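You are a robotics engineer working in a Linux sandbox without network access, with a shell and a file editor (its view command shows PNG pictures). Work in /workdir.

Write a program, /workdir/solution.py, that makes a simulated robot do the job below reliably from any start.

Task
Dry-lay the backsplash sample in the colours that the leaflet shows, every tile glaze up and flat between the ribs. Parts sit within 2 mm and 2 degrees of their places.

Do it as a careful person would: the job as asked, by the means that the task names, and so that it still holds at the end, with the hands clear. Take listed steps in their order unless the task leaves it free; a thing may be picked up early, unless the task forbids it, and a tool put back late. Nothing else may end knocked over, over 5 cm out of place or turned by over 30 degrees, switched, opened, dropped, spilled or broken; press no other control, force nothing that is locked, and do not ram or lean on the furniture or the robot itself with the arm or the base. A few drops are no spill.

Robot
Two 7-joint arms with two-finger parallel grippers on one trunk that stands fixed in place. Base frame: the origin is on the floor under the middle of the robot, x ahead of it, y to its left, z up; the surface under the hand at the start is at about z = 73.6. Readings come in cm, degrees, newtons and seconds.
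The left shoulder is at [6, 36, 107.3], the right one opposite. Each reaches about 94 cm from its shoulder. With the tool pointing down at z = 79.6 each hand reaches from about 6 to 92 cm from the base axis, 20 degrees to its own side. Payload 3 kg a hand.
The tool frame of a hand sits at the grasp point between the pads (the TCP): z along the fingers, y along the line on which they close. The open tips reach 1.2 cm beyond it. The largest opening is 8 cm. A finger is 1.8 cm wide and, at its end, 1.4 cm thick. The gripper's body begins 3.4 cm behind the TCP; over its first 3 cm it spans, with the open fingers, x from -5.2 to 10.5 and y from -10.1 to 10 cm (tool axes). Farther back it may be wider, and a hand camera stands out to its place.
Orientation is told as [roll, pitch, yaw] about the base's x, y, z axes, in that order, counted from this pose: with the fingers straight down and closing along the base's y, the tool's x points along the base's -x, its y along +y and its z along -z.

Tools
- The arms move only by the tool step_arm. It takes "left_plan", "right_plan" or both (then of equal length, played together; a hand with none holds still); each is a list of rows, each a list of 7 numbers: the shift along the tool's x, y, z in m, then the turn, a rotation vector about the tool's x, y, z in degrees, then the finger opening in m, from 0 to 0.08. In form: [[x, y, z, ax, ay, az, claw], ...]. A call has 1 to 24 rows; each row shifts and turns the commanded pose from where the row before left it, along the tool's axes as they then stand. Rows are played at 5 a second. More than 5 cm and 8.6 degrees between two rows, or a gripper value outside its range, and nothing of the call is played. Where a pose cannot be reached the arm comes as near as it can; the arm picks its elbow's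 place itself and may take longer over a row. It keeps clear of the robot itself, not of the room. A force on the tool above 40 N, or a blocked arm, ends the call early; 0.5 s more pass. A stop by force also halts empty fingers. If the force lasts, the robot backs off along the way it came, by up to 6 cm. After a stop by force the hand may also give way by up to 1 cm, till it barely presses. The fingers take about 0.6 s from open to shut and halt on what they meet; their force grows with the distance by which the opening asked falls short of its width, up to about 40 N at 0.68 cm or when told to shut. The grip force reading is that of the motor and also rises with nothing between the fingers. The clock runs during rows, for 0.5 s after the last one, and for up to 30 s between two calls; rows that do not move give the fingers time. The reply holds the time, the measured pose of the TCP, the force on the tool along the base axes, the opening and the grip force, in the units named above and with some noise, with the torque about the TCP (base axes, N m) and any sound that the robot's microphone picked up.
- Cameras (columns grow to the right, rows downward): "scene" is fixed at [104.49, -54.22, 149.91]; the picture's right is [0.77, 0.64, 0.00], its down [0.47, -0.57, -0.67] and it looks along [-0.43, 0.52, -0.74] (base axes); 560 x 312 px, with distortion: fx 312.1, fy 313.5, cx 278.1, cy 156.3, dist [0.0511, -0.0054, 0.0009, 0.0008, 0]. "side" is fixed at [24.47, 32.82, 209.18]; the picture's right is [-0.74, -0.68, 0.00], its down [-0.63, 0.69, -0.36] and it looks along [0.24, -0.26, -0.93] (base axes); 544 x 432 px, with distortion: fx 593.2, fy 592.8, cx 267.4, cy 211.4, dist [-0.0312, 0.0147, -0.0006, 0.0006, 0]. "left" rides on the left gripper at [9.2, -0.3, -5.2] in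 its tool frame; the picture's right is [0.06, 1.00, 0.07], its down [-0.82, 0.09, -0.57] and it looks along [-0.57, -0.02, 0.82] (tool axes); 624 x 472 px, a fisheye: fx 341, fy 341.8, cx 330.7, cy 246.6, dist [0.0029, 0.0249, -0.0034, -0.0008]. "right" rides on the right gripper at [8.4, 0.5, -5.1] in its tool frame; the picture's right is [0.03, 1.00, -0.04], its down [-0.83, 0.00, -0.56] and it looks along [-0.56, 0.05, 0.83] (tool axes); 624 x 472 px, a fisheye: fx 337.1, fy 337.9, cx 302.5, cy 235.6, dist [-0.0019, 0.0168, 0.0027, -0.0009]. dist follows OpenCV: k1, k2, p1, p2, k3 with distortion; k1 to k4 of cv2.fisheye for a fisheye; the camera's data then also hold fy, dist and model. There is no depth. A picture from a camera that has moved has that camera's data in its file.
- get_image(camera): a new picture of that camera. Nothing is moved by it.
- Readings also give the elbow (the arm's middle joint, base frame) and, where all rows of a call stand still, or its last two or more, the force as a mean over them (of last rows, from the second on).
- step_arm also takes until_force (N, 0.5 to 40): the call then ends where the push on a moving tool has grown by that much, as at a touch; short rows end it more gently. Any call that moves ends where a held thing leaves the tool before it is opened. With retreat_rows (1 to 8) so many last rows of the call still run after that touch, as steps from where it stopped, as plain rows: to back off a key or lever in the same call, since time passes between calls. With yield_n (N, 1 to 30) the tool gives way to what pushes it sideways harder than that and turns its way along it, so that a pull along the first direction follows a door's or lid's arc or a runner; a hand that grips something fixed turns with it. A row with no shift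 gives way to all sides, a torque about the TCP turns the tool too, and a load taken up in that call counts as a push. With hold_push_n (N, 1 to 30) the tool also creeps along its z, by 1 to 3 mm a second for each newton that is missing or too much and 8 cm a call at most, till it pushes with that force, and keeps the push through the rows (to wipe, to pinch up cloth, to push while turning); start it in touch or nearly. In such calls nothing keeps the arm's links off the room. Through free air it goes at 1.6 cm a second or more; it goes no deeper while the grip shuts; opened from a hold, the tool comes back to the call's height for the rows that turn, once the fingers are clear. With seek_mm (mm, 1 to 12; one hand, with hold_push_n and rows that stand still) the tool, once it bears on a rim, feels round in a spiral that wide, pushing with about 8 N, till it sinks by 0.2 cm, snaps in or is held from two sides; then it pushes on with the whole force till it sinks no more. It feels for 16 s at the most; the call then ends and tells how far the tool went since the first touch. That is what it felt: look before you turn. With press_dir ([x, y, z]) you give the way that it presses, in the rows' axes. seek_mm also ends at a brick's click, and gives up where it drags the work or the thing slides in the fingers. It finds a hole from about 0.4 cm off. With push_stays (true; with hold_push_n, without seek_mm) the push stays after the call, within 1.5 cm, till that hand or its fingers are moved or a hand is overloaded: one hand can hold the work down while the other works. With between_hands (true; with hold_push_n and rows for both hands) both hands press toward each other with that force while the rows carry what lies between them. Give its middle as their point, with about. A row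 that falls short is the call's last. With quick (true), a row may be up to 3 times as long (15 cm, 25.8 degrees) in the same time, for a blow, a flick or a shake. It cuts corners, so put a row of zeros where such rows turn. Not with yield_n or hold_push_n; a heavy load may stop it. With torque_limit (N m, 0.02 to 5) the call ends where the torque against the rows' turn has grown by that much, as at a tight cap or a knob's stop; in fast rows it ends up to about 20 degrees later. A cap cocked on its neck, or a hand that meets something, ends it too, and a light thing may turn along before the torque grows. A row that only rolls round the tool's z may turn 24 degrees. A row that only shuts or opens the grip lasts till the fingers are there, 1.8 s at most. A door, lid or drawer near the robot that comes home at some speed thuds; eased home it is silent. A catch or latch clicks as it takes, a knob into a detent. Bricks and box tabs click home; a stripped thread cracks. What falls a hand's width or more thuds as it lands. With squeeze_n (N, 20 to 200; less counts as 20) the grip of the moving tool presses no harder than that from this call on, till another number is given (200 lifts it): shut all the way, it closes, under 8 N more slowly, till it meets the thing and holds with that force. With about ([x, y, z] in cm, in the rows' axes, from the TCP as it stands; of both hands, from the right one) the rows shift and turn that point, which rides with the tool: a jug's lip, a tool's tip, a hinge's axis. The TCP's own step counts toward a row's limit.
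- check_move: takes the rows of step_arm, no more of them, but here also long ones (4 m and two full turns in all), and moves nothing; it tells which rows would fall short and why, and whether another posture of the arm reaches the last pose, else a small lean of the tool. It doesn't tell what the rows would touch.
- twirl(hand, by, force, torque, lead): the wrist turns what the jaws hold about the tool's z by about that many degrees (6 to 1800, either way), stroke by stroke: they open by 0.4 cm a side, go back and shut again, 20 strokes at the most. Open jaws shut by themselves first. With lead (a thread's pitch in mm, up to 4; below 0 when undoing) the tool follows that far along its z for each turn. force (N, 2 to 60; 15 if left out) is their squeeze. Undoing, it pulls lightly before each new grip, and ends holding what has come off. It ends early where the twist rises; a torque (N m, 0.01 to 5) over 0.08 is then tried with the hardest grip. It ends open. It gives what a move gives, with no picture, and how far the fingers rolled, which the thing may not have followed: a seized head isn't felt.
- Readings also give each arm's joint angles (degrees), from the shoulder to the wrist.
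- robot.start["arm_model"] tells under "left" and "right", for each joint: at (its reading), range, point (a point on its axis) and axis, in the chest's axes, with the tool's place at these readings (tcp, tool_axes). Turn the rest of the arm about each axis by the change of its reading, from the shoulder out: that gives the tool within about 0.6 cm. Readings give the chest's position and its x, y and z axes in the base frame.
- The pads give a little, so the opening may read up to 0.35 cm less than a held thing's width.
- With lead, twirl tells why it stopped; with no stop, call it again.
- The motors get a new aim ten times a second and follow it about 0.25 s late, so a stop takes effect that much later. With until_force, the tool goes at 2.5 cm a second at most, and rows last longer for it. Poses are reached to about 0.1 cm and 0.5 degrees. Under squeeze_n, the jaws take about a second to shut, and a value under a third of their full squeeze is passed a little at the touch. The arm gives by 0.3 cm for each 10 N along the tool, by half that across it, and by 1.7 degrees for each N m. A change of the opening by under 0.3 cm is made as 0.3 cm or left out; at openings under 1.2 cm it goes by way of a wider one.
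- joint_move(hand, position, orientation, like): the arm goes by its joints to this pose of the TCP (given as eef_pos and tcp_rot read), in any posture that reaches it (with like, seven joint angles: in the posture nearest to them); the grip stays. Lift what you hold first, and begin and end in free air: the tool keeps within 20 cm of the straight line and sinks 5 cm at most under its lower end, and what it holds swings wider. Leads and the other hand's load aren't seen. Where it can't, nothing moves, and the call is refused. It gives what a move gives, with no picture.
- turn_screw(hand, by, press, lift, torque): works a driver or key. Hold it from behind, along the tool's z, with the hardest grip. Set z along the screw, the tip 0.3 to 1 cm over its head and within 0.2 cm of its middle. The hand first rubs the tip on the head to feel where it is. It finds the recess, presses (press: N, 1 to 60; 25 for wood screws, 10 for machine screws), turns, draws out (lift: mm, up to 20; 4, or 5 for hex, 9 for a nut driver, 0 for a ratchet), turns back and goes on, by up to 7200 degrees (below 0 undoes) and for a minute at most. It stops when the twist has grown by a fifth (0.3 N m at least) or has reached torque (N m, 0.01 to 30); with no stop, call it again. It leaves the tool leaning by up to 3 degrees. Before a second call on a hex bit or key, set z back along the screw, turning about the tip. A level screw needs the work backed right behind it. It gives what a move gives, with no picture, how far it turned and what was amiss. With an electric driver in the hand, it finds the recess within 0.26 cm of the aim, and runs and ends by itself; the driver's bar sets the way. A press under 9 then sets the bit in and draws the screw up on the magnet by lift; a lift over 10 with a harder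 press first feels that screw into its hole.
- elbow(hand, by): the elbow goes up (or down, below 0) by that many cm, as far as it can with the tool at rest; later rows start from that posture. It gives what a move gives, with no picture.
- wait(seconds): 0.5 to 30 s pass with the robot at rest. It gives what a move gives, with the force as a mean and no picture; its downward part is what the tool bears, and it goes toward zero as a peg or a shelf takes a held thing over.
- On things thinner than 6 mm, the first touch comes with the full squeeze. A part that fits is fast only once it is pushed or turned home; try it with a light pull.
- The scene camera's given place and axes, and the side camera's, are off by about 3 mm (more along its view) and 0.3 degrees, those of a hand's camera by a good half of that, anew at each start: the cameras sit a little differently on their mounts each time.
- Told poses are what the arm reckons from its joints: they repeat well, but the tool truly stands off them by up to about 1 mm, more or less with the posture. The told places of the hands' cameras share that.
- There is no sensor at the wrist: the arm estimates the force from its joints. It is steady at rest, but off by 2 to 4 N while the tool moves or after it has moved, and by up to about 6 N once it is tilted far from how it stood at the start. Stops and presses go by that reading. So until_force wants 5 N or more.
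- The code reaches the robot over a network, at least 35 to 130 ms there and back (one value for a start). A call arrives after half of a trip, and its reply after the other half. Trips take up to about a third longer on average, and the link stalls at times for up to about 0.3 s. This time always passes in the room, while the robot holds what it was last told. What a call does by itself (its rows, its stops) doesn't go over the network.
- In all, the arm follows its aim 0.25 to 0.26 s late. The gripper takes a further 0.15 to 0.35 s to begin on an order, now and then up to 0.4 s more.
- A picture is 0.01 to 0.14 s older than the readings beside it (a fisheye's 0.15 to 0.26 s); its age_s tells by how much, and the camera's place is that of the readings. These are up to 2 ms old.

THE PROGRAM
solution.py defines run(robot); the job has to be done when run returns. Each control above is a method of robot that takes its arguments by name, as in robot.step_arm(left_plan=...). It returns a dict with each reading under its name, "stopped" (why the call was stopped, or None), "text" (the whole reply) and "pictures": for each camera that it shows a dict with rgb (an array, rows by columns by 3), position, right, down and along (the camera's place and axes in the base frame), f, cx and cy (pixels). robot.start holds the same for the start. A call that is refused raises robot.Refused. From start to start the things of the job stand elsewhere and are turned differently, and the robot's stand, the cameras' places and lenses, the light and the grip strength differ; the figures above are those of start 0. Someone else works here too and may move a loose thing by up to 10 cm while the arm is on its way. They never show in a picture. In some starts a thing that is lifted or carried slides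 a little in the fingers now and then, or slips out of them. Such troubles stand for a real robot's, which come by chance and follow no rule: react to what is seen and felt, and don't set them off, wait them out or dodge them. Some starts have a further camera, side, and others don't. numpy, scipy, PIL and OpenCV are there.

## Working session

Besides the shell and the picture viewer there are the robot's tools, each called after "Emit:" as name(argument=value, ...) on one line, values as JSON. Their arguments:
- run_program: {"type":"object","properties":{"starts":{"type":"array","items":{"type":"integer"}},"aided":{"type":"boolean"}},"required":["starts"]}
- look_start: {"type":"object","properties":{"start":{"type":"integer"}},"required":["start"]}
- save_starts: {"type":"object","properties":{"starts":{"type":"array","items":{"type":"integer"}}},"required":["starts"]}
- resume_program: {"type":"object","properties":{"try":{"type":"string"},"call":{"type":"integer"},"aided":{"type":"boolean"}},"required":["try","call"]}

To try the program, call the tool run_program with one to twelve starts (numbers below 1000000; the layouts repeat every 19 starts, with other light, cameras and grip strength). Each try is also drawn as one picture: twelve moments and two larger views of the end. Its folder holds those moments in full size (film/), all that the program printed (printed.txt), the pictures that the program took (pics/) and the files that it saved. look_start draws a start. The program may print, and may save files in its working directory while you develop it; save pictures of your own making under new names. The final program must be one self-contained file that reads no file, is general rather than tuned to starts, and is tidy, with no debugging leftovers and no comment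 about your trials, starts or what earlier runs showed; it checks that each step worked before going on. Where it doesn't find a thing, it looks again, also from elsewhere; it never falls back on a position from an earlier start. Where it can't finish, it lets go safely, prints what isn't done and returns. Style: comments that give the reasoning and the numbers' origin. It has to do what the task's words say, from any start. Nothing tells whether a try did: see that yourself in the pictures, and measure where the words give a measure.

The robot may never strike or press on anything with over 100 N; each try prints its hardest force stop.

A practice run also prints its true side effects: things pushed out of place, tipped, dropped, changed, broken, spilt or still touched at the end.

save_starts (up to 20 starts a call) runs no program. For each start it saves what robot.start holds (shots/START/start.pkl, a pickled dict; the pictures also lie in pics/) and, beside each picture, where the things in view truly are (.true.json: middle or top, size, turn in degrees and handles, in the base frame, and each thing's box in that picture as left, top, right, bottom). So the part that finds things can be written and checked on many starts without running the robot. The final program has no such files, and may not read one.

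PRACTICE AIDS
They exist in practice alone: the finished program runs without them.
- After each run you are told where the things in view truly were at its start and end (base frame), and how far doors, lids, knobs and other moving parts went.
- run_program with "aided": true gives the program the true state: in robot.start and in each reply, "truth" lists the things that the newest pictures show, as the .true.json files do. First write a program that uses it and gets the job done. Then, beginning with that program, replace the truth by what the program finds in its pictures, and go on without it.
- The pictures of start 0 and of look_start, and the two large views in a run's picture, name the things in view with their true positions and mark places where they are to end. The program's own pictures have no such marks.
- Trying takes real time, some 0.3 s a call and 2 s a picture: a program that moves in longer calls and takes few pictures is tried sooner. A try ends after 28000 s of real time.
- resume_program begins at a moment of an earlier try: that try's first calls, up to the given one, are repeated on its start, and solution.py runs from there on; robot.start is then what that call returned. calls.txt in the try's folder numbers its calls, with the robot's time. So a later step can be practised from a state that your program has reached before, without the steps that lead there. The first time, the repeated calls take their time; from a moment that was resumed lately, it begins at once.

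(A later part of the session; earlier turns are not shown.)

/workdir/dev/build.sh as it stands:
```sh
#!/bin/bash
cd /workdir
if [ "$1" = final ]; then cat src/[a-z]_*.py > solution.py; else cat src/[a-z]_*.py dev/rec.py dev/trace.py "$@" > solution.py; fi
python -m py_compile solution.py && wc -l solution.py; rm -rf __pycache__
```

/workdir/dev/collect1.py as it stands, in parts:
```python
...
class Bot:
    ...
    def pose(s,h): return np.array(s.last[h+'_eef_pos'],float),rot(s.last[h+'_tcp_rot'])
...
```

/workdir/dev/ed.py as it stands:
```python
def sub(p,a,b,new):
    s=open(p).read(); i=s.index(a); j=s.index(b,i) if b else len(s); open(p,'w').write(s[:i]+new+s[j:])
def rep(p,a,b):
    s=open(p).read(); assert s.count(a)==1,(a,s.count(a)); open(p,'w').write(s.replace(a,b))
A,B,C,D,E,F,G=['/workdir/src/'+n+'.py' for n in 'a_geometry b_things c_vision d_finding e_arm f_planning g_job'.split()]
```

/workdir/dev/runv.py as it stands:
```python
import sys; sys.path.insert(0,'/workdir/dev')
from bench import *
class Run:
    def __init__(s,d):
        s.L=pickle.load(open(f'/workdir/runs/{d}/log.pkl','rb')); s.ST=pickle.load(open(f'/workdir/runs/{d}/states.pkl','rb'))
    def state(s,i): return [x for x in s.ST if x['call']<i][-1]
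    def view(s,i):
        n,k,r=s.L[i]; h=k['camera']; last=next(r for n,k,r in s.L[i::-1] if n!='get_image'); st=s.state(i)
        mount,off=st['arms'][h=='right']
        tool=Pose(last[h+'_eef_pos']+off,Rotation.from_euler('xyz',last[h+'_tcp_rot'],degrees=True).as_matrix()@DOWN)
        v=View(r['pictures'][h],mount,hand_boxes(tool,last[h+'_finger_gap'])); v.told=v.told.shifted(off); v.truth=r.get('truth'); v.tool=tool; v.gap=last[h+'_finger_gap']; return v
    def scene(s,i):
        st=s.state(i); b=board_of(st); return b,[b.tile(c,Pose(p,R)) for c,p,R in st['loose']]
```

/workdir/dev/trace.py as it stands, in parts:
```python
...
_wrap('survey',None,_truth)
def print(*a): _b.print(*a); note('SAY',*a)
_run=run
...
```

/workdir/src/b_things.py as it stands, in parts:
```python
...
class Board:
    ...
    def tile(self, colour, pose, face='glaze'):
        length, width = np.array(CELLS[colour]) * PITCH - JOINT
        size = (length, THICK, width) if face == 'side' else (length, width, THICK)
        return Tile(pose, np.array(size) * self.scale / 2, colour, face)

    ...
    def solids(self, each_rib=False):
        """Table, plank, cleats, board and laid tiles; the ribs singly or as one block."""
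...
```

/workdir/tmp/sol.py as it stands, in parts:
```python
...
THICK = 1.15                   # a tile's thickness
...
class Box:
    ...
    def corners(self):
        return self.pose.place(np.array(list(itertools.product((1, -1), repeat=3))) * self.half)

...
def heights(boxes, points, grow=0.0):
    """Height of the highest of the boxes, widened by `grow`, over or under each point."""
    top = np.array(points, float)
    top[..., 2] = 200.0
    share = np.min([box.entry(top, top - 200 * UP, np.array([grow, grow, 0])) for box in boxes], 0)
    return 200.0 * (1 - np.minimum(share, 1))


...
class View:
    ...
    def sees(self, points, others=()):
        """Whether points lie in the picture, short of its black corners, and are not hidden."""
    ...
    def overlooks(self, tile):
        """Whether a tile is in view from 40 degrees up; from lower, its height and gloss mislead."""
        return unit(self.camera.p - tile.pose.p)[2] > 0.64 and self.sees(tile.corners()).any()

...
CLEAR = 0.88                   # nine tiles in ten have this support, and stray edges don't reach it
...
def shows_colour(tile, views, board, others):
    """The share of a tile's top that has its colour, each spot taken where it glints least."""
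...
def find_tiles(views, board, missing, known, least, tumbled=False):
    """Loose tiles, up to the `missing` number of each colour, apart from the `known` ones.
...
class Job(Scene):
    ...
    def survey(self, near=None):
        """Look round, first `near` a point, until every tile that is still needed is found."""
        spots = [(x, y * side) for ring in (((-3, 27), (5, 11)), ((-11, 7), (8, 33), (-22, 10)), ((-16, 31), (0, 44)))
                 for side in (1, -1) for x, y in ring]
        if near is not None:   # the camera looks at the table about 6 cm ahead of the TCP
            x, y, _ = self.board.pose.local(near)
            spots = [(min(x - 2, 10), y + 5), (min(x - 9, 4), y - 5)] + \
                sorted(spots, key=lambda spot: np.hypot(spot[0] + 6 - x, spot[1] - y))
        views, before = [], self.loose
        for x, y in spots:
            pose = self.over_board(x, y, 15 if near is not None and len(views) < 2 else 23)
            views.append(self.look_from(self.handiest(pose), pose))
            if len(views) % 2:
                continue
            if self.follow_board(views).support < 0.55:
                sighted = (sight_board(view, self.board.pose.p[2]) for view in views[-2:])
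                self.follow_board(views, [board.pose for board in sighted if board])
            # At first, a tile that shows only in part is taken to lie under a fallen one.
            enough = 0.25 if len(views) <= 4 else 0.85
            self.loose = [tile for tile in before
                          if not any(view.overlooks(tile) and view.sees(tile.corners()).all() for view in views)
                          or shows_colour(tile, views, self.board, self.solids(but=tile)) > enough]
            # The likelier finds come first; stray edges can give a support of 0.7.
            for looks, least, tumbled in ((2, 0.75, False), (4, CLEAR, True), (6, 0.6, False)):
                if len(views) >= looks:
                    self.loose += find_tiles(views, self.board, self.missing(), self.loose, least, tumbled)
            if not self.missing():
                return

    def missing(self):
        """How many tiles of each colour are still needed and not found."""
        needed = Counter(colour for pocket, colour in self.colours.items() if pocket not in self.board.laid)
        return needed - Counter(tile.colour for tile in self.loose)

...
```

Emit:
run_program(starts=[8,9,11,12,18,33], aided=true)

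```text
start 8: the program ran to its end; ended at 1195 s after 745 calls; force stops 0; side effects: none; picture: runs/019_start8/film.png
truly, at the start (base frame, cm): black border tile middle [80.2, -11.8, 74.7], turned -113.0 degrees; black border tile middle [78.2, 2.0, 74.7], turned 115.0 degrees; black border tile middle [78.8, 14.6, 74.7], turned -54.0 degrees; green oblong tile middle [60.1, -28.3, 74.7], turned 14.0 degrees; white oblong tile middle [56.9, 20.9, 74.7], turned 170.0 degrees; yellow square tile middle [68.4, -32.8, 74.7], turned 100.0 degrees; white oblong tile middle [69.7, 21.1, 74.7], turned 178.0 degrees; green oblong tile middle [72.1, -27.0, 74.7], turned 167.0 degrees; white oblong tile middle [71.1, -17.5, 74.7], turned -171.0 degrees; green oblong tile middle [67.3, 30.6, 74.7], turned -171.0 degrees; blue square tile middle [59.8, 35.4, 74.7], turned 5.0 degrees; green oblong tile middle [59.9, -19.3, 74.7], turned 15.0 degrees; white oblong tile middle [55.2, 28.1, 74.7], turned -167.0 degrees; red border tile middle [82.1, -23.7, 74.7], turned 82.0 degrees; red border tile middle [76.7, 31.8, 74.7], turned -80.0 degrees; ribbed backer board middle [63.9, 1.2, 74.9], turned -86.0 degrees
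truly, at the end (base frame, cm): black border tile middle [72.3, 1.9, 75.9], turned -86.0 degrees; black border tile middle [73.1, -7.8, 75.9], turned 94.0 degrees; black border tile middle [71.6, 11.5, 75.9], turned -85.0 degrees; green oblong tile middle [66.5, -1.0, 75.9], turned 4.0 degrees; white oblong tile middle [61.3, 3.4, 75.9], turned -176.0 degrees; yellow square tile middle [63.3, 8.4, 75.9], turned -176.0 degrees; white oblong tile middle [65.4, 13.4, 75.9], turned -176.0 degrees; green oblong tile middle [62.4, -11.0, 75.9], turned -176.0 degrees; white oblong tile middle [69.5, -8.1, 75.9], turned -86.0 degrees; green oblong tile middle [68.4, 6.4, 75.9], turned 95.0 degrees; blue square tile middle [64.5, -6.1, 75.9], turned -85.0 degrees; green oblong tile middle [58.4, 10.4, 75.9], turned 94.0 degrees; white oblong tile middle [59.5, -4.0, 75.9], turned 94.0 degrees; red border tile middle [56.0, -6.7, 75.9], turned 94.0 degrees; red border tile middle [54.9, 7.7, 75.9], turned -86.0 degrees; orange crew t-shirt middle [67.3, -55.5, 77.4], its own corners (two of the hem, then the upper outer ends) [[58.1, -57.0, 73.3], [68.2, -53.6, 73.2], [60.3, -68.9, 74.2], [60.0, -50.1, 73.1]], the middle of its top edge [78.6, -57.8, 73.5], 12% lying open
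Tile 1 (black): INJECTED DROP.
Tile 2 (black): INJECTED DROP.
Tile 3 (black): INJECTED DROP.
Tile 4 (yellow): INJECTED DROP.
Tile 5 (green): INJECTED DROP.
Tile 6 (white): INJECTED DROP.
Tile 7 (green): INJECTED DROP.
Tile 8 (white): INJECTED DROP.
Tile 9 (blue): INJECTED DROP.
Tile 10 (green): INJECTED DROP.
Tile 11 (white): INJECTED DROP.
Tile 12 (green): INJECTED DROP.
Tile 13 (white): INJECTED DROP.
Tile 14 (red): INJECTED DROP.
Tile 15 (red): INJECTED DROP.
All tiles are laid and checked.

start 9: the program ran to its end; ended at 1546 s after 914 calls; force stops 0; side effects: none; picture: runs/019_start9/film.png
truly, at the start (base frame, cm): black border tile middle [77.6, -11.6, 76.5], turned 109.0 degrees; black border tile middle [78.6, -4.6, 76.5], turned 121.0 degrees; black border tile middle [78.5, 7.5, 76.5], turned -103.0 degrees; green oblong tile middle [69.8, -24.3, 76.5], turned 0.0 degrees; white oblong tile middle [56.2, 25.4, 76.5], turned -4.0 degrees; yellow square tile middle [63.1, -36.9, 76.5], turned -141.0 degrees; white oblong tile middle [71.1, 17.1, 76.5], turned 2.0 degrees; green oblong tile middle [56.8, -22.2, 76.5], turned -3.0 degrees; white oblong tile middle [70.4, 23.9, 76.5], turned -10.0 degrees; green oblong tile middle [56.7, -30.9, 76.5], turned 174.0 degrees; blue square tile middle [63.3, 31.1, 76.5], turned -71.0 degrees; green oblong tile middle [69.1, -30.4, 76.5], turned 1.0 degrees; white oblong tile middle [55.6, 18.4, 76.5], turned -175.0 degrees; red border tile middle [78.1, -30.8, 76.5], turned 83.0 degrees; red border tile middle [79.0, 26.1, 76.5], turned 96.0 degrees; ribbed backer board middle [62.4, -2.7, 76.8], turned -90.0 degrees
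truly, at the end (base frame, cm): black border tile middle [70.8, -12.4, 77.7], turned 90.0 degrees; black border tile middle [70.9, -2.7, 77.7], turned 90.0 degrees; black border tile middle [70.8, 7.0, 77.7], turned -90.0 degrees; green oblong tile middle [64.8, -5.1, 77.7], turned 0.0 degrees; white oblong tile middle [57.5, -7.6, 77.7], turned -90.0 degrees; yellow square tile middle [62.3, 4.5, 77.7], turned -90.0 degrees; white oblong tile middle [64.7, 9.4, 77.7], turned 0.0 degrees; green oblong tile middle [67.2, 2.1, 77.7], turned 90.0 degrees; white oblong tile middle [67.3, -12.4, 77.7], turned -90.0 degrees; green oblong tile middle [57.5, 6.9, 77.7], turned -90.0 degrees; blue square tile middle [62.4, -10.0, 77.7], turned -180.0 degrees; green oblong tile middle [59.9, -14.8, 77.7], turned 0.0 degrees; white oblong tile middle [59.9, -0.3, 77.7], turned -180.0 degrees; red border tile middle [53.9, 4.6, 77.7], turned 90.0 degrees; red border tile middle [53.9, -10.0, 77.7], turned 90.0 degrees; orange crew t-shirt middle [61.8, -59.4, 79.2], its own corners (two of the hem, then the upper outer ends) [[52.5, -60.3, 75.1], [62.8, -57.6, 75.0], [53.8, -72.4, 76.0], [54.9, -53.5, 74.9]], the middle of its top edge [72.9, -62.6, 75.3], 12% lying open
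Tile 1 (black): the tile slipped out of the fingers.
Tile 1 (black): the tile slipped out of the fingers.
Tile 2 (black): INJECTED DROP.
Tile 3 (black): INJECTED DROP.
Tile 3 (black): there is no free place for the tile.
Setting a tile down: there is no free place for the tile.
Tile 3 (black): the tile slipped out of the fingers.
Tile 4 (yellow): INJECTED DROP.
Tile 5 (green): INJECTED DROP.
Tile 6 (white): the tile slipped out of the fingers.
Tile 6 (white): the tile slipped out of the fingers.
Tile 7 (green): INJECTED DROP.
Tile 8 (white): the tile slipped out of the fingers.
Tile 9 (blue): INJECTED DROP.
Tile 9 (blue): the tile slipped out of the fingers.
Tile 10 (green): INJECTED DROP.
Tile 11 (white): INJECTED DROP.
Tile 12 (green): INJECTED DROP.
Tile 13 (white): INJECTED DROP.
Tile 14 (red): INJECTED DROP.
Tile 15 (red): INJECTED DROP.
All tiles are laid and checked.

start 11: the program ran to its end; ended at 1299 s after 761 calls; force stops 0; side effects: none; picture: runs/019_start11/film.png
truly, at the start (base frame, cm): black border tile middle [74.9, -25.2, 76.6], turned 123.0 degrees; black border tile middle [77.3, -11.2, 76.6], turned -118.0 degrees; black border tile middle [74.8, 1.8, 76.6], turned 92.0 degrees; green oblong tile middle [67.7, 7.9, 76.6], turned 174.0 degrees; white oblong tile middle [69.6, 14.2, 76.6], turned -3.0 degrees; yellow square tile middle [59.1, -44.1, 76.6], turned -124.0 degrees; white oblong tile middle [52.4, -37.8, 76.6], turned 165.0 degrees; green oblong tile middle [56.3, 10.2, 76.6], turned -170.0 degrees; white oblong tile middle [53.0, -30.1, 76.6], turned -19.0 degrees; green oblong tile middle [65.0, -38.0, 76.6], turned -5.0 degrees; blue square tile middle [61.8, 24.0, 76.6], turned 178.0 degrees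; green oblong tile middle [65.6, -31.1, 76.6], turned -5.0 degrees; white oblong tile middle [57.8, 17.5, 76.6], turned 177.0 degrees; red border tile middle [72.9, -39.7, 76.6], turned 90.0 degrees; red border tile middle [78.8, 17.1, 76.6], turned 102.0 degrees; ribbed backer board middle [60.2, -10.4, 76.9], turned -95.0 degrees
truly, at the end (base frame, cm): black border tile middle [68.6, -11.1, 77.8], turned -94.0 degrees; black border tile middle [67.9, -20.7, 77.8], turned -95.0 degrees; black border tile middle [69.4, -1.4, 77.8], turned 86.0 degrees; green oblong tile middle [56.7, -22.2, 77.8], turned 175.0 degrees; white oblong tile middle [63.5, 1.5, 77.8], turned -5.0 degrees; yellow square tile middle [60.8, -3.1, 77.8], turned -5.0 degrees; white oblong tile middle [64.2, -20.5, 77.8], turned -95.0 degrees; green oblong tile middle [65.4, -5.9, 77.8], turned 86.0 degrees; white oblong tile middle [57.9, -7.8, 77.8], turned -5.0 degrees; green oblong tile middle [62.4, -13.0, 77.8], turned -4.0 degrees; blue square tile middle [59.6, -17.6, 77.8], turned 86.0 degrees; green oblong tile middle [56.1, -0.3, 77.8], turned 86.0 degrees; white oblong tile middle [55.0, -14.8, 77.8], turned 86.0 degrees; red border tile middle [51.1, -17.0, 77.8], turned 86.0 degrees; red border tile middle [52.3, -2.4, 77.8], turned 86.0 degrees; orange crew t-shirt middle [54.7, -66.9, 79.3], its own corners (two of the hem, then the upper outer ends) [[45.3, -66.9, 75.2], [55.8, -65.1, 75.1], [45.6, -79.0, 76.1], [48.3, -60.4, 75.0]], the middle of its top edge [65.4, -70.9, 75.4], 12% lying open
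Tile 1 (black): INJECTED DROP.
Tile 2 (black): the tile slipped out of the fingers.
Tile 3 (black): INJECTED DROP.
Tile 4 (yellow): INJECTED DROP.
Tile 5 (green): INJECTED DROP.
Tile 6 (white): the tile slipped out of the fingers.
Tile 7 (green): INJECTED DROP.
Tile 8 (white): INJECTED DROP.
Tile 9 (blue): INJECTED DROP.
Tile 10 (green): INJECTED DROP.
Tile 11 (white): INJECTED DROP.
Tile 11 (white): the tile slipped out of the fingers.
Tile 12 (green): INJECTED DROP.
Tile 13 (white): INJECTED DROP.
Tile 14 (red): INJECTED DROP.
Tile 15 (red): INJECTED DROP.
All tiles are laid and checked.

start 12: the program ran to its end; ended at 1289 s after 792 calls; force stops 1, the hardest at 40 N; side effects: none; picture: runs/019_start12/film.png
truly, at the start (base frame, cm): black border tile middle [77.2, -18.0, 76.4], turned 73.0 degrees; black border tile middle [74.1, -4.1, 76.4], turned 74.0 degrees; black border tile middle [74.8, 6.4, 76.4], turned -120.0 degrees; green oblong tile middle [67.5, 15.9, 76.4], turned 173.0 degrees; white oblong tile middle [65.7, -33.8, 76.4], turned 175.0 degrees; yellow square tile middle [58.5, 29.7, 76.4], turned 118.0 degrees; white oblong tile middle [53.7, -33.1, 76.4], turned 18.0 degrees; green oblong tile middle [67.2, -26.2, 76.4], turned -172.0 degrees; white oblong tile middle [64.3, 23.4, 76.4], turned -179.0 degrees; green oblong tile middle [53.2, 15.5, 76.4], turned -11.0 degrees; blue square tile middle [60.4, -40.0, 76.4], turned -82.0 degrees; green oblong tile middle [54.4, -25.8, 76.4], turned 14.0 degrees; white oblong tile middle [53.0, 22.7, 76.4], turned -178.0 degrees; red border tile middle [75.1, -32.9, 76.4], turned -92.0 degrees; red border tile middle [74.9, 21.5, 76.4], turned 118.0 degrees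; ribbed backer board middle [59.4, -5.0, 76.6], turned -88.0 degrees
truly, at the end (base frame, cm): black border tile middle [68.4, -14.6, 77.6], turned 92.0 degrees; black border tile middle [68.1, -4.7, 77.6], turned 91.0 degrees; black border tile middle [67.8, 5.2, 77.6], turned -88.0 degrees; green oblong tile middle [64.3, 0.2, 77.6], turned 92.0 degrees; white oblong tile middle [54.6, -10.0, 77.6], turned -88.0 degrees; yellow square tile middle [59.2, 2.5, 77.6], turned 92.0 degrees; white oblong tile middle [64.7, -14.7, 77.6], turned 92.0 degrees; green oblong tile middle [57.3, -17.4, 77.6], turned -178.0 degrees; white oblong tile middle [61.6, 7.4, 77.6], turned -178.0 degrees; green oblong tile middle [54.2, 4.8, 77.6], turned -88.0 degrees; blue square tile middle [59.7, -12.4, 77.6], turned -88.0 degrees; green oblong tile middle [62.0, -7.4, 77.6], turned 2.0 degrees; white oblong tile middle [56.9, -2.6, 77.6], turned -178.0 degrees; red border tile middle [50.9, -12.6, 77.6], turned -88.0 degrees; red border tile middle [50.6, 2.2, 77.6], turned 92.0 degrees; orange crew t-shirt middle [60.3, -61.7, 79.0], its own corners (two of the hem, then the upper outer ends) [[50.9, -62.8, 75.0], [61.2, -59.9, 74.8], [52.6, -74.8, 75.9], [53.2, -56.0, 74.8]], the middle of its top edge [71.4, -64.6, 75.1], 12% lying open
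Tile 1 (black): INJECTED DROP.
Tile 2 (black): INJECTED DROP.
Tile 3 (black): INJECTED DROP.
Tile 4 (yellow): INJECTED DROP.
Tile 5 (green): INJECTED DROP.
Tile 5 (green): the tile slipped out of the fingers.
Tile 6 (white): INJECTED DROP.
Tile 7 (green): INJECTED DROP.
Tile 8 (white): the white tile is not between the fingers.
Tile 8 (white): INJECTED DROP.
Tile 9 (blue): INJECTED DROP.
Tile 10 (green): INJECTED DROP.
Tile 11 (white): INJECTED DROP.
Tile 12 (green): INJECTED DROP.
Tile 13 (white): INJECTED DROP.
Tile 14 (red): INJECTED DROP.
Tile 14 (red): the tile slipped out of the fingers.
Tile 15 (red): INJECTED DROP.
All tiles are laid and checked.

start 18: the program crashed; ended at 2322 s after 766 calls; force stops 0; side effects: none; picture: runs/019_start18/film.png
truly, at the start (base frame, cm): black border tile middle [76.9, -10.7, 76.7], turned 135.0 degrees; black border tile middle [77.4, 0.7, 76.7], turned -104.0 degrees; black border tile middle [75.7, 15.0, 76.7], turned 69.0 degrees; green oblong tile middle [65.3, 20.4, 76.7], turned -171.0 degrees; white oblong tile middle [51.8, 27.6, 76.7], turned -174.0 degrees; yellow square tile middle [59.8, 34.9, 76.7], turned 21.0 degrees; white oblong tile middle [68.2, -29.0, 76.7], turned 167.0 degrees; green oblong tile middle [52.9, 20.3, 76.7], turned -177.0 degrees; white oblong tile middle [64.5, 29.6, 76.7], turned 26.0 degrees; green oblong tile middle [54.6, -20.9, 76.7], turned -3.0 degrees; blue square tile middle [62.2, -35.1, 76.7], turned -146.0 degrees; green oblong tile middle [54.5, -29.0, 76.7], turned 4.0 degrees; white oblong tile middle [66.7, -20.4, 76.7], turned 172.0 degrees; red border tile middle [77.4, -29.6, 76.7], turned -95.0 degrees; red border tile middle [75.4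, 30.0, 76.7], turned 109.0 degrees; ribbed backer board middle [59.7, -0.1, 77.0], turned -87.0 degrees
truly, at the end (base frame, cm): black border tile middle [67.8, 10.4, 77.9], turned 93.0 degrees; black border tile middle [68.9, -9.5, 77.9], turned 93.0 degrees; black border tile middle [68.3, 0.4, 77.9], turned 93.0 degrees; green oblong tile middle [64.3, 5.2, 77.9], turned 93.0 degrees; white oblong tile middle [54.7, 20.1, 77.9], turned -174.0 degrees; yellow square tile middle [59.3, 7.4, 77.9], turned -87.0 degrees; white oblong tile middle [68.2, -29.0, 76.7], turned 167.0 degrees; green oblong tile middle [52.9, 20.3, 76.7], turned -177.0 degrees; white oblong tile middle [61.5, 12.4, 77.9], turned 3.0 degrees; green oblong tile middle [55.4, -17.4, 77.5], turned 3.0 degrees; blue square tile middle [60.4, -22.3, 76.7], turned -159.0 degrees; green oblong tile middle [54.1, 9.6, 77.9], turned 93.0 degrees; white oblong tile middle [57.1, 2.3, 77.9], turned -177.0 degrees; red border tile middle [77.4, -29.6, 76.7], turned -95.0 degrees; red border tile middle [75.4, 30.0, 76.7], turned 109.0 degrees; orange crew t-shirt middle [62.1, -56.8, 79.4], its own corners (two of the hem, then the upper outer ends) [[52.8, -58.1, 75.3], [63.1, -54.9, 75.1], [54.8, -70.1, 76.2], [55.0, -51.2, 75.1]], the middle of its top edge [73.3, -59.3, 75.5], 12% lying open
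ROP.
Tile 2 (black): INJECTED DROP.
Tile 3 (black): INJECTED DROP.
Tile 4 (yellow): the tile slipped out of the fingers.
Tile 5 (green): INJECTED DROP.
Tile 6 (white): INJECTED DROP.
Tile 6 (white): the tile slipped out of the fingers.
Tile 6 (white): the green tile is not where it was.
Tile 7 (green): the green tile is not where it was.
Tile 7 (green): the green tile is not where it was.
Tile 7 (green): the tile slipped out of the fingers.
Tile 8 (white): INJECTED DROP.
Tile 9 (blue): INJECTED DROP.
Traceback (most recent call last):
  File "solution.py", line 1667, in run
    try: _run(R)
         ~~~~^^^
  File "solution.py", line 1575, in run
    job.work()
    ~~~~~~~~^^
  File "solution.py", line 1561, in work
    self.fill(pocket)
    ~~~~~~~~~^^^^^^^^
  File "solution.py", line 1621, in g
    r=f(self,*a,**k)
  File "solution.py", line 1621, in g
    r=f(self,*a,**k)
  File "solution.py", line 1531, in fill
    self.survey(trouble)
    ~~~~~~~~~~~^^^^^^^^^
  File "solution.py", line 1621, in g
    r=f(self,*a,**k)
  File "solution.py", line 1621, in g
    r=f(self,*a,**k)
  File "solution.py", line 1621, in g
    r=f(self,*a,**k)
  File "solution.py", line 1267, in survey
    views.append(self.look_from(self.handiest(pose), pose))
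                 ~~~~~~~~~~~~~~^^^^^^^^^^^^^^^^^^^^^^^^^^^
  File "solution.py", line 1178, in look_from
    self.travel(arm, arm.nearest(pose), OPEN)
    ~~~~~~~~~~~^^^^^^^^^^^^^^^^^^^^^^^^^^^^^^
  File "solution.py", line 1174, in travel
    self.park(other)
    ~~~~~~~~~^^^^^^^
  File "solution.py", line 1168, in park
    self.cross(arm, place, OPEN)
    ~~~~~~~~~~^^^^^^^^^^^^^^^^^^
  File "solution.py", line 1688, in _cross2
    return _cross(s,arm,goal,opening)
  File "solution.py", line 1158, in cross
    stopped = arm.move(start_back, end_back, end, step=2 if self.held else 4, opening=opening)
  File "solution.py", line 862, in move
    reply = self.robot.step_arm(**{self.name + '_plan': rows[first:first + 24]}, **options)
  File "solution.py", line 1595, in call
    if len(s.log)>_MAXCALLS or _tm.time()-_T0>7200 or _tm.process_time()>1500: raise RuntimeError('watchdog')
                                                                               ^^^^^^^^^^^^^^^^^^^^^^^^^^^^^^
RuntimeError: watchdog

start 33: the program ran to its end; ended at 1315 s after 807 calls; force stops 0; side effects: none; picture: runs/019_start33/film.png
truly, at the start (base frame, cm): black border tile middle [81.0, -28.7, 75.5], turned -88.0 degrees; black border tile middle [82.5, -12.9, 75.5], turned 71.0 degrees; black border tile middle [82.7, -1.1, 75.5], turned 90.0 degrees; green oblong tile middle [77.5, 16.4, 75.5], turned 9.0 degrees; white oblong tile middle [71.5, -34.3, 75.5], turned 180.0 degrees; yellow square tile middle [71.8, 22.6, 75.5], turned -46.0 degrees; white oblong tile middle [63.1, 15.2, 75.5], turned 166.0 degrees; green oblong tile middle [57.3, -40.9, 75.5], turned 172.0 degrees; white oblong tile middle [76.1, 7.6, 75.5], turned 12.0 degrees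; green oblong tile middle [69.8, -43.7, 75.5], turned -21.0 degrees; blue square tile middle [61.6, -49.0, 75.5], turned -168.0 degrees; green oblong tile middle [58.3, -32.9, 75.5], turned 168.0 degrees; white oblong tile middle [63.0, 7.7, 75.5], turned -8.0 degrees; red border tile middle [80.7, -43.7, 75.5], turned -114.0 degrees; red border tile middle [85.5, 15.1, 75.5], turned 73.0 degrees; ribbed backer board middle [66.6, -12.9, 75.8], turned -95.0 degrees
truly, at the end (base frame, cm): black border tile middle [76.5, -3.6, 76.7], turned -95.0 degrees; black border tile middle [75.6, -13.8, 76.7], turned 85.0 degrees; black border tile middle [74.6, -24.0, 76.7], turned 85.0 degrees; green oblong tile middle [62.5, -2.3, 76.7], turned -95.0 degrees; white oblong tile middle [64.3, -10.2, 76.7], turned 175.0 degrees; yellow square tile middle [67.4, -5.3, 76.7], turned -96.0 degrees; white oblong tile middle [70.8, -23.6, 76.7], turned 85.0 degrees; green oblong tile middle [68.9, -15.7, 76.7], turned 175.0 degrees; white oblong tile middle [70.4, -0.4, 76.7], turned -5.0 degrees; green oblong tile middle [62.9, -25.4, 76.7], turned -5.0 degrees; blue square tile middle [65.9, -20.5, 76.7], turned 175.0 degrees; green oblong tile middle [72.3, -8.3, 76.7], turned -95.0 degrees; white oblong tile middle [61.1, -17.6, 76.7], turned -95.0 degrees; red border tile middle [58.5, -4.5, 76.7], turned -95.0 degrees; red border tile middle [57.0, -19.7, 76.7], turned 85.0 degrees; orange crew t-shirt middle [60.8, -69.4, 78.1], its own corners (two of the hem, then the upper outer ends) [[51.4, -69.3, 74.0], [62.0, -67.7, 73.9], [51.6, -81.5, 74.9], [54.5, -62.8, 73.8]], the middle of its top edge [71.5, -73.6, 74.2], 12% lying open
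Tile 1 (black): INJECTED DROP.
Tile 2 (black): INJECTED DROP.
Tile 3 (black): INJECTED DROP.
Tile 4 (yellow): INJECTED DROP.
Tile 5 (green): INJECTED DROP.
Tile 6 (white): INJECTED DROP.
Tile 7 (green): INJECTED DROP.
Tile 8 (white): INJECTED DROP.
Tile 9 (blue): INJECTED DROP.
Tile 10 (green): INJECTED DROP.
Tile 11 (white): INJECTED DROP.
Tile 12 (green): INJECTED DROP.
Tile 13 (white): INJECTED DROP.
Tile 14 (red): INJECTED DROP.
Tile 15 (red): INJECTED DROP.
All tiles are laid and checked.
```

```bash
cd /workdir; f=runs/019_start18/detail.txt; n=$(grep -n 'FILL Tile 6' $f | head -1 | cut -d: -f1); tail -n +$n $f | grep -v 'fit follow\|fit aim' | awk '/get_image/{g=$1;next} /^    /{next} {print g": "$0}' | sed 's/surveyed \([0-9]*\) .*; \([^;]*; [^;]*\)$/surveyed \1 ..\2/' | cut -c1-170 | head -50; echo; f=runs/019_start9/detail.txt;  n=$(grep -n 'FILL Tile 3' $f | head -1 | cut -d: -f1); m=$(grep -n 'FILL Tile 4' $f | head -1 | cut -d: -f1); sed -n "$n,${m}p" $f | grep -v 'fit follow\|fit aim\|get_im' | sed 's/surveyed \([0-9]*\) .*; \([^;]*\)$/surveyed \1 ..\2/' | cut -c1-150 | grep -A52 INJECTED; grep -A22 'black tile is not between' runs/018_start15/detail.txt | grep 'TRUTH\|plan'; grep -B12 -A12 'not between' runs/019_start12/detail.txt | cut -c1-150
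```

```text
: FILL Tile 6 (white) (0.5, 2.5, 2, 1, 0)
:  plan lay left whi [51.87 27.53 76.77] y6 t0 hold [0.   0.   1.49] 0 slack 33.1
327:   locate white 0.3 -0.1 0.1 0.0 0.1 0.0 sup 1.00 n 37 [51.91 27.52 76.79] 5.8
333:   fit pick white 0.3 -0.2 0.2 -0.0 -0.0 0.3 sup 1.00 n 29 sd [0.14 0.1  0.15]
333:   release [-62.1   81.21  22.15]
333: SAY Tile 6 (white): INJECTED DROP.
333:  survey [54.85 20.21 81.66]
374:  surveyed 8 ..whi [ 66.72 -20.48  76.81] y172 t0; red [75.55 29.96 76.75] y109 t0
374: TRUTH white [-3.89 20.49  0.52] yaw -174 tilt 0 | err 13.88 
374: TRUTH green [-5.68 20.79 -0.68] yaw -177 tilt 0 | err 19.11 
374:  plan lay left whi [64.72 29.63 76.74] y26 t0 hold [0.   0.   1.49] 0 slack 20.8
378:   locate white -1.3 0.8 0.3 -0.0 -0.2 0.3 sup 1.00 n 37 [64.57 29.65 76.77] 25.8
385:   fit pick white 0.3 -0.0 0.5 0.0 0.2 -0.1 sup 1.00 n 29 sd [0.14 0.1  0.15]
385: SAY Tile 6 (white): the tile slipped out of the fingers.
385:  survey [64.55 29.71 81.49]
405:  surveyed 10 ..whi [ 66.01 -19.34  77.96] y172 t0; gre [63.92  5.54 79.01] y93 t0
405: TRUTH white [-3.9  20.51  0.52] yaw -174 tilt 0 | err 13.74 
405: TRUTH green [-5.69 20.8  -0.68] yaw -177 tilt 0 | err 18.57 
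405:  plan fetch left gre [63.92  5.54 79.01] y93 t0 hold [0.   0.   1.49] 0 slack 14.9
409:   locate green -1.4 -6.1 0.9 -0.0 -0.0 0.2 sup 0.54 n 37 [64.53  5.42 79.09] 93.2
411:   locate green -1.1 -5.8 0.4 -0.1 -0.0 -0.0 sup 0.54 n 74 [64.51  5.46 79.05] 93.0
411: SAY Tile 6 (white): the green tile is not where it was.
411:  survey [65.73  9.7  87.52]
449:  surveyed 9 ..whi [64.53 29.62 76.75] y26 t0; gre [ 54.1  -29.44  77.88] y4 t0
449: TRUTH white [-3.88 20.49  0.52] yaw -174 tilt 0 | err 13.74 
449: TRUTH green [-5.66 20.79 -0.68] yaw -177 tilt 0 | err 19.10 
449:  plan lay left whi [64.53 29.62 76.75] y26 t0 hold [0.   0.   1.49] 0 slack 21.1
453:   locate white 0.1 0.5 0.0 -0.0 -0.0 0.0 sup 1.00 n 37 [64.52 29.67 76.76] 25.9
458:   fit pick white -0.3 -0.3 0.5 -0.1 -0.0 -0.0 sup 1.00 n 28 sd [0.14 0.1  0.16]
465:   release [0.76 0.17 3.94]
465:   touch settle left 0.02
465: FILL Tile 7 (green) (-1, 2, 2, 1, 90)
465:  plan lay right gre [ 54.1  -29.44  77.88] y4 t0 hold [0.   0.   1.49] 0 slack 31.5
483:   locate green 1.1 0.7 -0.1 -0.0 -0.1 -0.1 sup 0.61 n 37 [ 54.2  -29.37  77.87] 3.5
485:   locate green -8.0 5.7 -0.4 0.0 -0.0 -0.4 sup 0.43 n 74 [ 53.26 -28.93  77.85] 3.3
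485: SAY Tile 7 (green): the green tile is not where it was.
485:  survey [ 50.   -27.73  86.39]
505:  surveyed 9 ..whi [55.26 21.25 76.76] y6 t0; gre [ 54.15 -21.26  77.86] y176 t0
505: TRUTH white [-4.08 20.47  0.52] yaw -174 tilt 0 | err 1.71 yaw 6 tilt 0
505: TRUTH green [-5.87 20.77 -0.68] yaw -177 tilt 0 | err 19.20 
505:  plan lay right gre [ 54.15 -21.26  77.86] y176 t0 hold [0.   0.   1.49] 0 slack 29.7
507:   locate green -1.4 -0.9 0.6 -0.0 0.0 0.1 sup 0.65 n 37 [ 54.29 -21.18  77.92] 176.4
509:   locate green -1.5 -5.6 -0.1 -0.0 -0.1 0.1 sup 0.43 n 74 [ 54.33 -20.71  77.86] 176.3
509: SAY Tile 7 (green): the green tile is not where it was.
509:  survey [ 50.24 -19.05  86.35]
547:  surveyed 7 ..whi [ 66.72 -20.48  76.81] y172 t0; red [75.55 29.96 76.75] y109 t0
547: TRUTH white [-4.   20.49  0.52] yaw -174 tilt 0 | err 10.33 
547: TRUTH green [-5.78 20.78 -0.68] yaw -177 tilt 0 | err 19.16 
547:  plan lay right gre [ 54.58 -20.9   76.75] y176 t0 hold [0.   0.   1.49] 0 slack 29.0
551:   locate green -0.5 0.3 0.0 -0.0 0.0 0.2 sup 1.00 n 37 [ 54.63 -20.94  76.75] 176.5

SAY Tile 3 (black): INJECTED DROP.
 survey [ 48.5  -22.25  83.17]
    207 387.6 r 3 {} [48.43, -22.13, 89.34] [20.9, 0.0, -35.5] F [1.2, -1.3, 0.1] g 1.69 
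    208 391.4 r 12 {} [41.95, -45.95, 99.67] [0.1, 0.2, 0.1] F [1.3, -0.6, 0.8] g 8.0 
    209 joint_move
    210 395.7 r 12 {} [46.46, -17.22, 92.15] [0.3, 0.0, 0.1] F [0.5, -0.6, -0.3] g 8.0 
    212 398.8 r 12 {} [41.97, -46.0, 99.66] [0.1, 0.2, 0.1] F [2.4, -0.6, 1.6] g 8.0 
    213 joint_move
    214 402.2 r 10 {} [39.43, -27.22, 92.13] [0.2, 0.1, 0.1] F [1.0, -1.0, 0.5] g 8.0 
    216 406.0 r 9 {} [40.52, -12.82, 100.19] [0.0, -0.1, 0.4] F [-0.7, -0.6, 0.8] g 8.0 
    218 409.3 r 13 {} [41.93, -45.98, 99.67] [-0.2, -0.1, 0.1] F [1.4, -1.8, 0.5] g 8.0 
    219 joint_move
    220 412.4 r 8 {} [46.65, -33.77, 100.17] [0.1, 0.0, 0.4] F [1.1, -0.6, 1.1] g 8.0 
 surveyed 13 ..blaSIDE [ 48.26 -22.5   76.54] y136 t12
TRUTH black [-14.52 -19.55  -0.61] yaw -45 tilt 97 | err 0.19 yaw 136 tilt 12
 plan fetch left blaSIDE [ 48.26 -22.5   76.54] y136 t12 hold [0.   0.   1.99] 0 slack 9.8
    222 420.3 r 8 {} [41.97, -46.0, 99.65] [-0.1, -0.1, 0.0] F [1.3, 1.1, 0.9] g 8.0 
    223 joint_move
    224 426.1 l 22 {} [47.79, -22.54, 83.46] [9.9, -7.1, -44.9] F [1.5, -1.0, -0.7] g 7.97 
  locate black 0.2 -0.6 0.2 -0.8 0.6 0.3 sup 0.95 n 28 [ 48.28 -22.44  76.57] 136.6
    226 428.6 l 5 {} [47.52, -22.58, 82.64] [10.8, -7.6, -45.0] F [2.3, -0.6, -0.1] g 2.05 
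    227 430.8 l 3 {'until_force': 9} [47.53, -22.53, 79.66] [10.8, -7.6, -45.0] F [0.2, -0.5, 0.7] g 2.05 
    228 431.8 l 2 {} [47.52, -22.63, 79.64] [10.6, -7.8, -44.6] F [-0.2, -0.3, -0.3] g 2.05 
    229 432.8 l 2 {} [47.6, -22.51, 79.68] [10.6, -7.8, -44.6] F [0.1, 0.1, -0.1] g 2.05 
    230 433.8 l 2 {} [47.53, -22.66, 79.66] [10.6, -7.8, -45.1] F [0.9, 0.2, -0.8] g 2.05 
    231 435.3 l 3 {'until_force': 6} [47.81, -22.5, 78.54] [10.6, -7.8, -45.1] F [1.0, -1.4, -0.2] g 2.05 
    232 436.3 l 1 {} [47.81, -22.51, 78.54] [10.6, -7.8, -45.1] F [0.9, -1.4, -0.2] g 0.99 
  fit pick black -0.2 1.2 0.1 -0.0 0.2 -0.9 sup 0.96 n 16 sd [0.23 0.16 0.25]
SAY Tile 3 (black): there is no free place for the tile.
SAY Setting a tile down: there is no free place for the tile.
    234 438.1 l 5 {} [47.82, -22.6, 83.19] [10.6, -7.8, -45.1] F [-0.2, 0.5, -1.3] g 0.99 
    235 439.6 l 5 {} [47.87, -22.49, 83.11] [10.6, -7.8, -44.1] F [0.9, -0.2, 0.0] g 0.99 
    236 441.8 l 3 {'until_force': 9} [47.93, -22.48, 80.2] [10.6, -7.8, -44.1] F [1.8, -1.4, -1.5] g 0.99 
    237 446.4 l 23 {'until_force': 6} [47.86, -22.45, 78.53] [10.6, -7.9, -44.2] F [1.0, 0.7, 0.1] g 0.99 stopped in row 20 (left hand): the force on 
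  release [-123.54   58.98  -11.15]
    238 447.6 l 1 {} [47.86, -22.46, 78.53] [10.6, -7.8, -44.2] F [1.5, 0.6, 0.0] g 1.69 
 survey [ 47.81 -22.51  78.54]
    239 448.6 l 2 {} [47.89, -22.46, 82.62] [10.6, -7.9, -44.2] F [2.4, -1.2, -0.4] g 1.69 
    240 452.4 l 12 {} [45.81, -17.58, 92.14] [0.5, 0.0, 0.4] F [0.9, -1.5, -0.3] g 8.0 
    242 457.3 l 21 {} [41.91, 45.89, 99.92] [0.2, -0.1, 0.2] F [1.3, -0.8, 0.5] g 8.0 
    243 joint_move
    244 462.7 l 23 {} [38.82, -26.74, 92.18] [0.2, -0.1, 0.3] F [1.1, 0.0, -0.6] g 8.0 
 surveyed 13 ..blaSIDE [ 48.28 -22.44  76.57] y137 t13
TRUTH black [-14.5  -19.48  -0.61] yaw -44 tilt 97 | err 0.18 yaw 137 tilt 13
 plan fetch right blaSIDE [ 48.28 -22.44  76.57] y137 t13 hold [0.   0.   1.99] 0 slack 39.4
    246 468.2 l 23 {} [42.06, 46.85, 99.65] [0.0, -0.1, 0.1] F [1.9, 0.0, -0.1] g 8.0 
    247 joint_move
    248 472.2 r 12 {} [47.76, -22.5, 83.51] [10.7, -7.5, -44.6] F [2.7, -0.5, 1.5] g 8.0 
  locate black 1.4 -0.5 -0.2 -0.5 -0.1 0.7 sup 0.98 n 28 [ 48.22 -22.31  76.54] 137.4
    250 474.5 r 5 {} [47.42, -22.42, 82.66] [11.2, -7.7, -44.1] F [1.3, -0.6, 1.8] g 2.02 
    251 476.7 r 3 {'until_force': 9} [47.49, -22.41, 79.7] [11.2, -7.7, -44.1] F [0.6, -0.3, 0.5] g 2.02 
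    252 478.2 r 3 {'until_force': 6} [47.68, -22.38, 78.55] [11.2, -7.7, -44.1] F [-0.1, -0.7, 1.1] g 2.02 
    253 479.4 r 1 {} [47.68, -22.38, 78.55] [11.2, -7.7, -44.1] F [0.4, -0.8, 1.3] g 0.99 
 plan fetch right blaBACK [47.64 -4.57 74.93] y73 t0 hold [0.   0.   1.48] 0 slack 27.4
    394 667.3 l 1 {} [54.22, 4.8, 81.29] [0.0, 0.2, -88.6] F [-0.6, -0.2, 0.2] g 0.0 
    395 671.7 l 16 {} [53.03, 22.71, 82.77] [-0.1, -0.1, 1.7] F [0.1, 0.6, -0.3] g 7.96 
    396 get_image
  locate white -0.2 -0.3 0.2 0.1 0.0 -0.0 sup 1.00 n 37 [53.06 22.66 76.38] 1.4
    397 673.8 l 5 {} [53.05, 22.68, 81.27] [-0.1, -0.1, 1.6] F [-1.0, 1.0, -0.2] g 5.54 
    398 675.7 l 3 {'until_force': 9} [53.03, 22.68, 78.98] [-0.1, -0.2, 1.6] F [0.7, -0.7, 0.5] g 5.54 
    399 676.7 l 2 {} [53.06, 22.63, 79.11] [0.0, 0.3, 1.2] F [0.4, -0.4, 0.2] g 5.54 
    400 678.2 l 3 {'until_force': 6} [53.04, 22.66, 77.85] [0.0, 0.3, 1.2] F [-0.7, -0.7, 0.4] g 5.54 
    401 679.8 l 1 {} [53.04, 22.66, 77.85] [0.0, 0.3, 1.2] F [-0.8, -0.5, 0.2] g 0.0 
    402 get_image
  fit pick white 0.0 0.0 0.0 0.0 0.0 0.0 sup 0.00 n 22 sd [4. 1. 1.]
    403 681.3 l 1 {} [53.04, 22.66, 77.85] [0.0, 0.3, 1.2] F [-0.6, -0.5, 0.5] g 5.51 
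SAY Tile 8 (white): the white tile is not between the fingers.
 survey [53.04 22.66 77.85]
    404 682.2 l 2 {} [53.08, 22.7, 81.37] [0.0, 0.3, 1.2] F [0.7, 0.4, 0.1] g 5.51 
    405 684.6 l 7 {} [51.03, 27.53, 92.01] [0.0, 0.3, 1.2] F [0.5, -0.6, 0.5] g 8.01 
    406 get_image
    407 686.9 l 8 {} [44.19, 17.44, 92.0] [0.0, 0.3, 1.2] F [0.4, 0.1, 0.7] g 8.01 
    408 get_image
  fit follow_board board -0.5 -0.6 0.2 0.0 -0.0 -0.0 sup 0.90 n 170 sd [0.28 0.43 0.1 ]
 surveyed 8 whi [ 53.81 -33.16  76.38] y18 t0; whi [ 65.78 -33.75  76.42] y175 t0; gre [ 67.23 -26.19  76.36] y8 t0; red [74.98 21.5  76.32] y118 t0; 
 plan lay left whi [56.47 14.65 76.34] y1 t0 hold [0.   0.   1.49] 0 slack 25.0
    409 690.1 l 8 {} [56.5, 14.62, 82.79] [0.0, 0.2, 0.8] F [1.1, -0.1, 1.0] g 8.01 
    410 get_image
  locate white 0.1 0.8 0.2 0.0 -0.1 0.1 sup 1.00 n 37 [56.48 14.73 76.37] 1.1
```

```bash
cd /workdir/dev; python - <<'E'
from ed import *
sub(G,"            # At first, a tile that shows only in part","    def missing(self):",'''            self.take_stock(views, before)
            if not self.missing():
                return

    def take_stock(self, views, before):
        """Keep those of the tiles known `before` that still show, and seek the rest."""
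        def seek(least, tumbled=False):
            return find_tiles(views, self.board, self.missing(), self.loose, least, tumbled)

        # The first views only take clear finds, as stray edges can give a support of 0.7,
        # and a tile that shows in part is taken to lie under a fallen one.
        first = len(views) <= 4
        self.loose = before
        unseen = [tile for tile in before
                  if any(view.overlooks(tile) and view.sees(tile.corners()).all() for view in views)
                  and shows_colour(tile, views, self.board, self.solids(but=tile)) < (0.25 if first else 0.85)]
        tiles = before + (seek(0.75) if unseen else [])
        self.loose = [tile for tile in tiles if tile not in unseen
                      or heights(tiles, tile.pose.p) > tile.pose.p[2] + THICK]      # another one covers it
        if first:
            self.loose += seek(0.75)
        if len(views) > 2:
            self.loose += seek(CLEAR, tumbled=True)
        if not first:
            self.loose += seek(0.6)

''')
E
export OMP_NUM_THREADS=1; sed -i 's/k>=2/k>=int(os.environ.get("K",2))/' t_survey.py; K=1 timeout 500 python t_survey.py long 019_start18 > ../tmp/s0.txt 2>&1 & sleep 3; timeout 500 python t_survey.py long 017 > ../tmp/s1.txt 2>&1; wait; cat ../tmp/s0.txt ../tmp/s1.txt
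```

```text
019_start18 336 views 2 of 16 missing {} max err 0.26 1s []
017_start15 257 views 2 of 14 missing {} max err 0.13 1s []
017_start5 230 views 4 of 16 missing {} max err 0.17 12s [('black', 'back', array([2.25, 9.48, 1.14]), 0, np.float64(0.17))]
017_start5 282 views 4 of 16 missing {} max err 0.16 15s [('black', 'back', array([2.29, 9.46, 1.07]), 0, np.float64(0.16))]
017_start6 216 views 4 of 10 missing {} max err 0.16 11s [('black', 'side', array([13.48,  1.78, -0.1 ]), 0, np.float64(0.13))]
017_start6 892 views 4 of 10 missing {} max err 0.11 17s [('red', 'back', array([-14.74,  -0.86,  -1.66]), 0, np.float64(0.11))]
017_start7 327 views 10 of 10 missing {} max err 0.20 87s []
```

```bash
cd /workdir/dev; sed -i "s/def print(\*a): _b.print(\*a); note('SAY',\*a)/def print(*a): 'INJECTED' in a[0] or _b.print(*a); note('SAY',*a)/" trace.py; grep -n "def print" trace.py; ./build.sh dev/stress.py
```

```text
59:def print(*a): 'INJECTED' in a[0] or _b.print(*a); note('SAY',*a)
1714 solution.py
```

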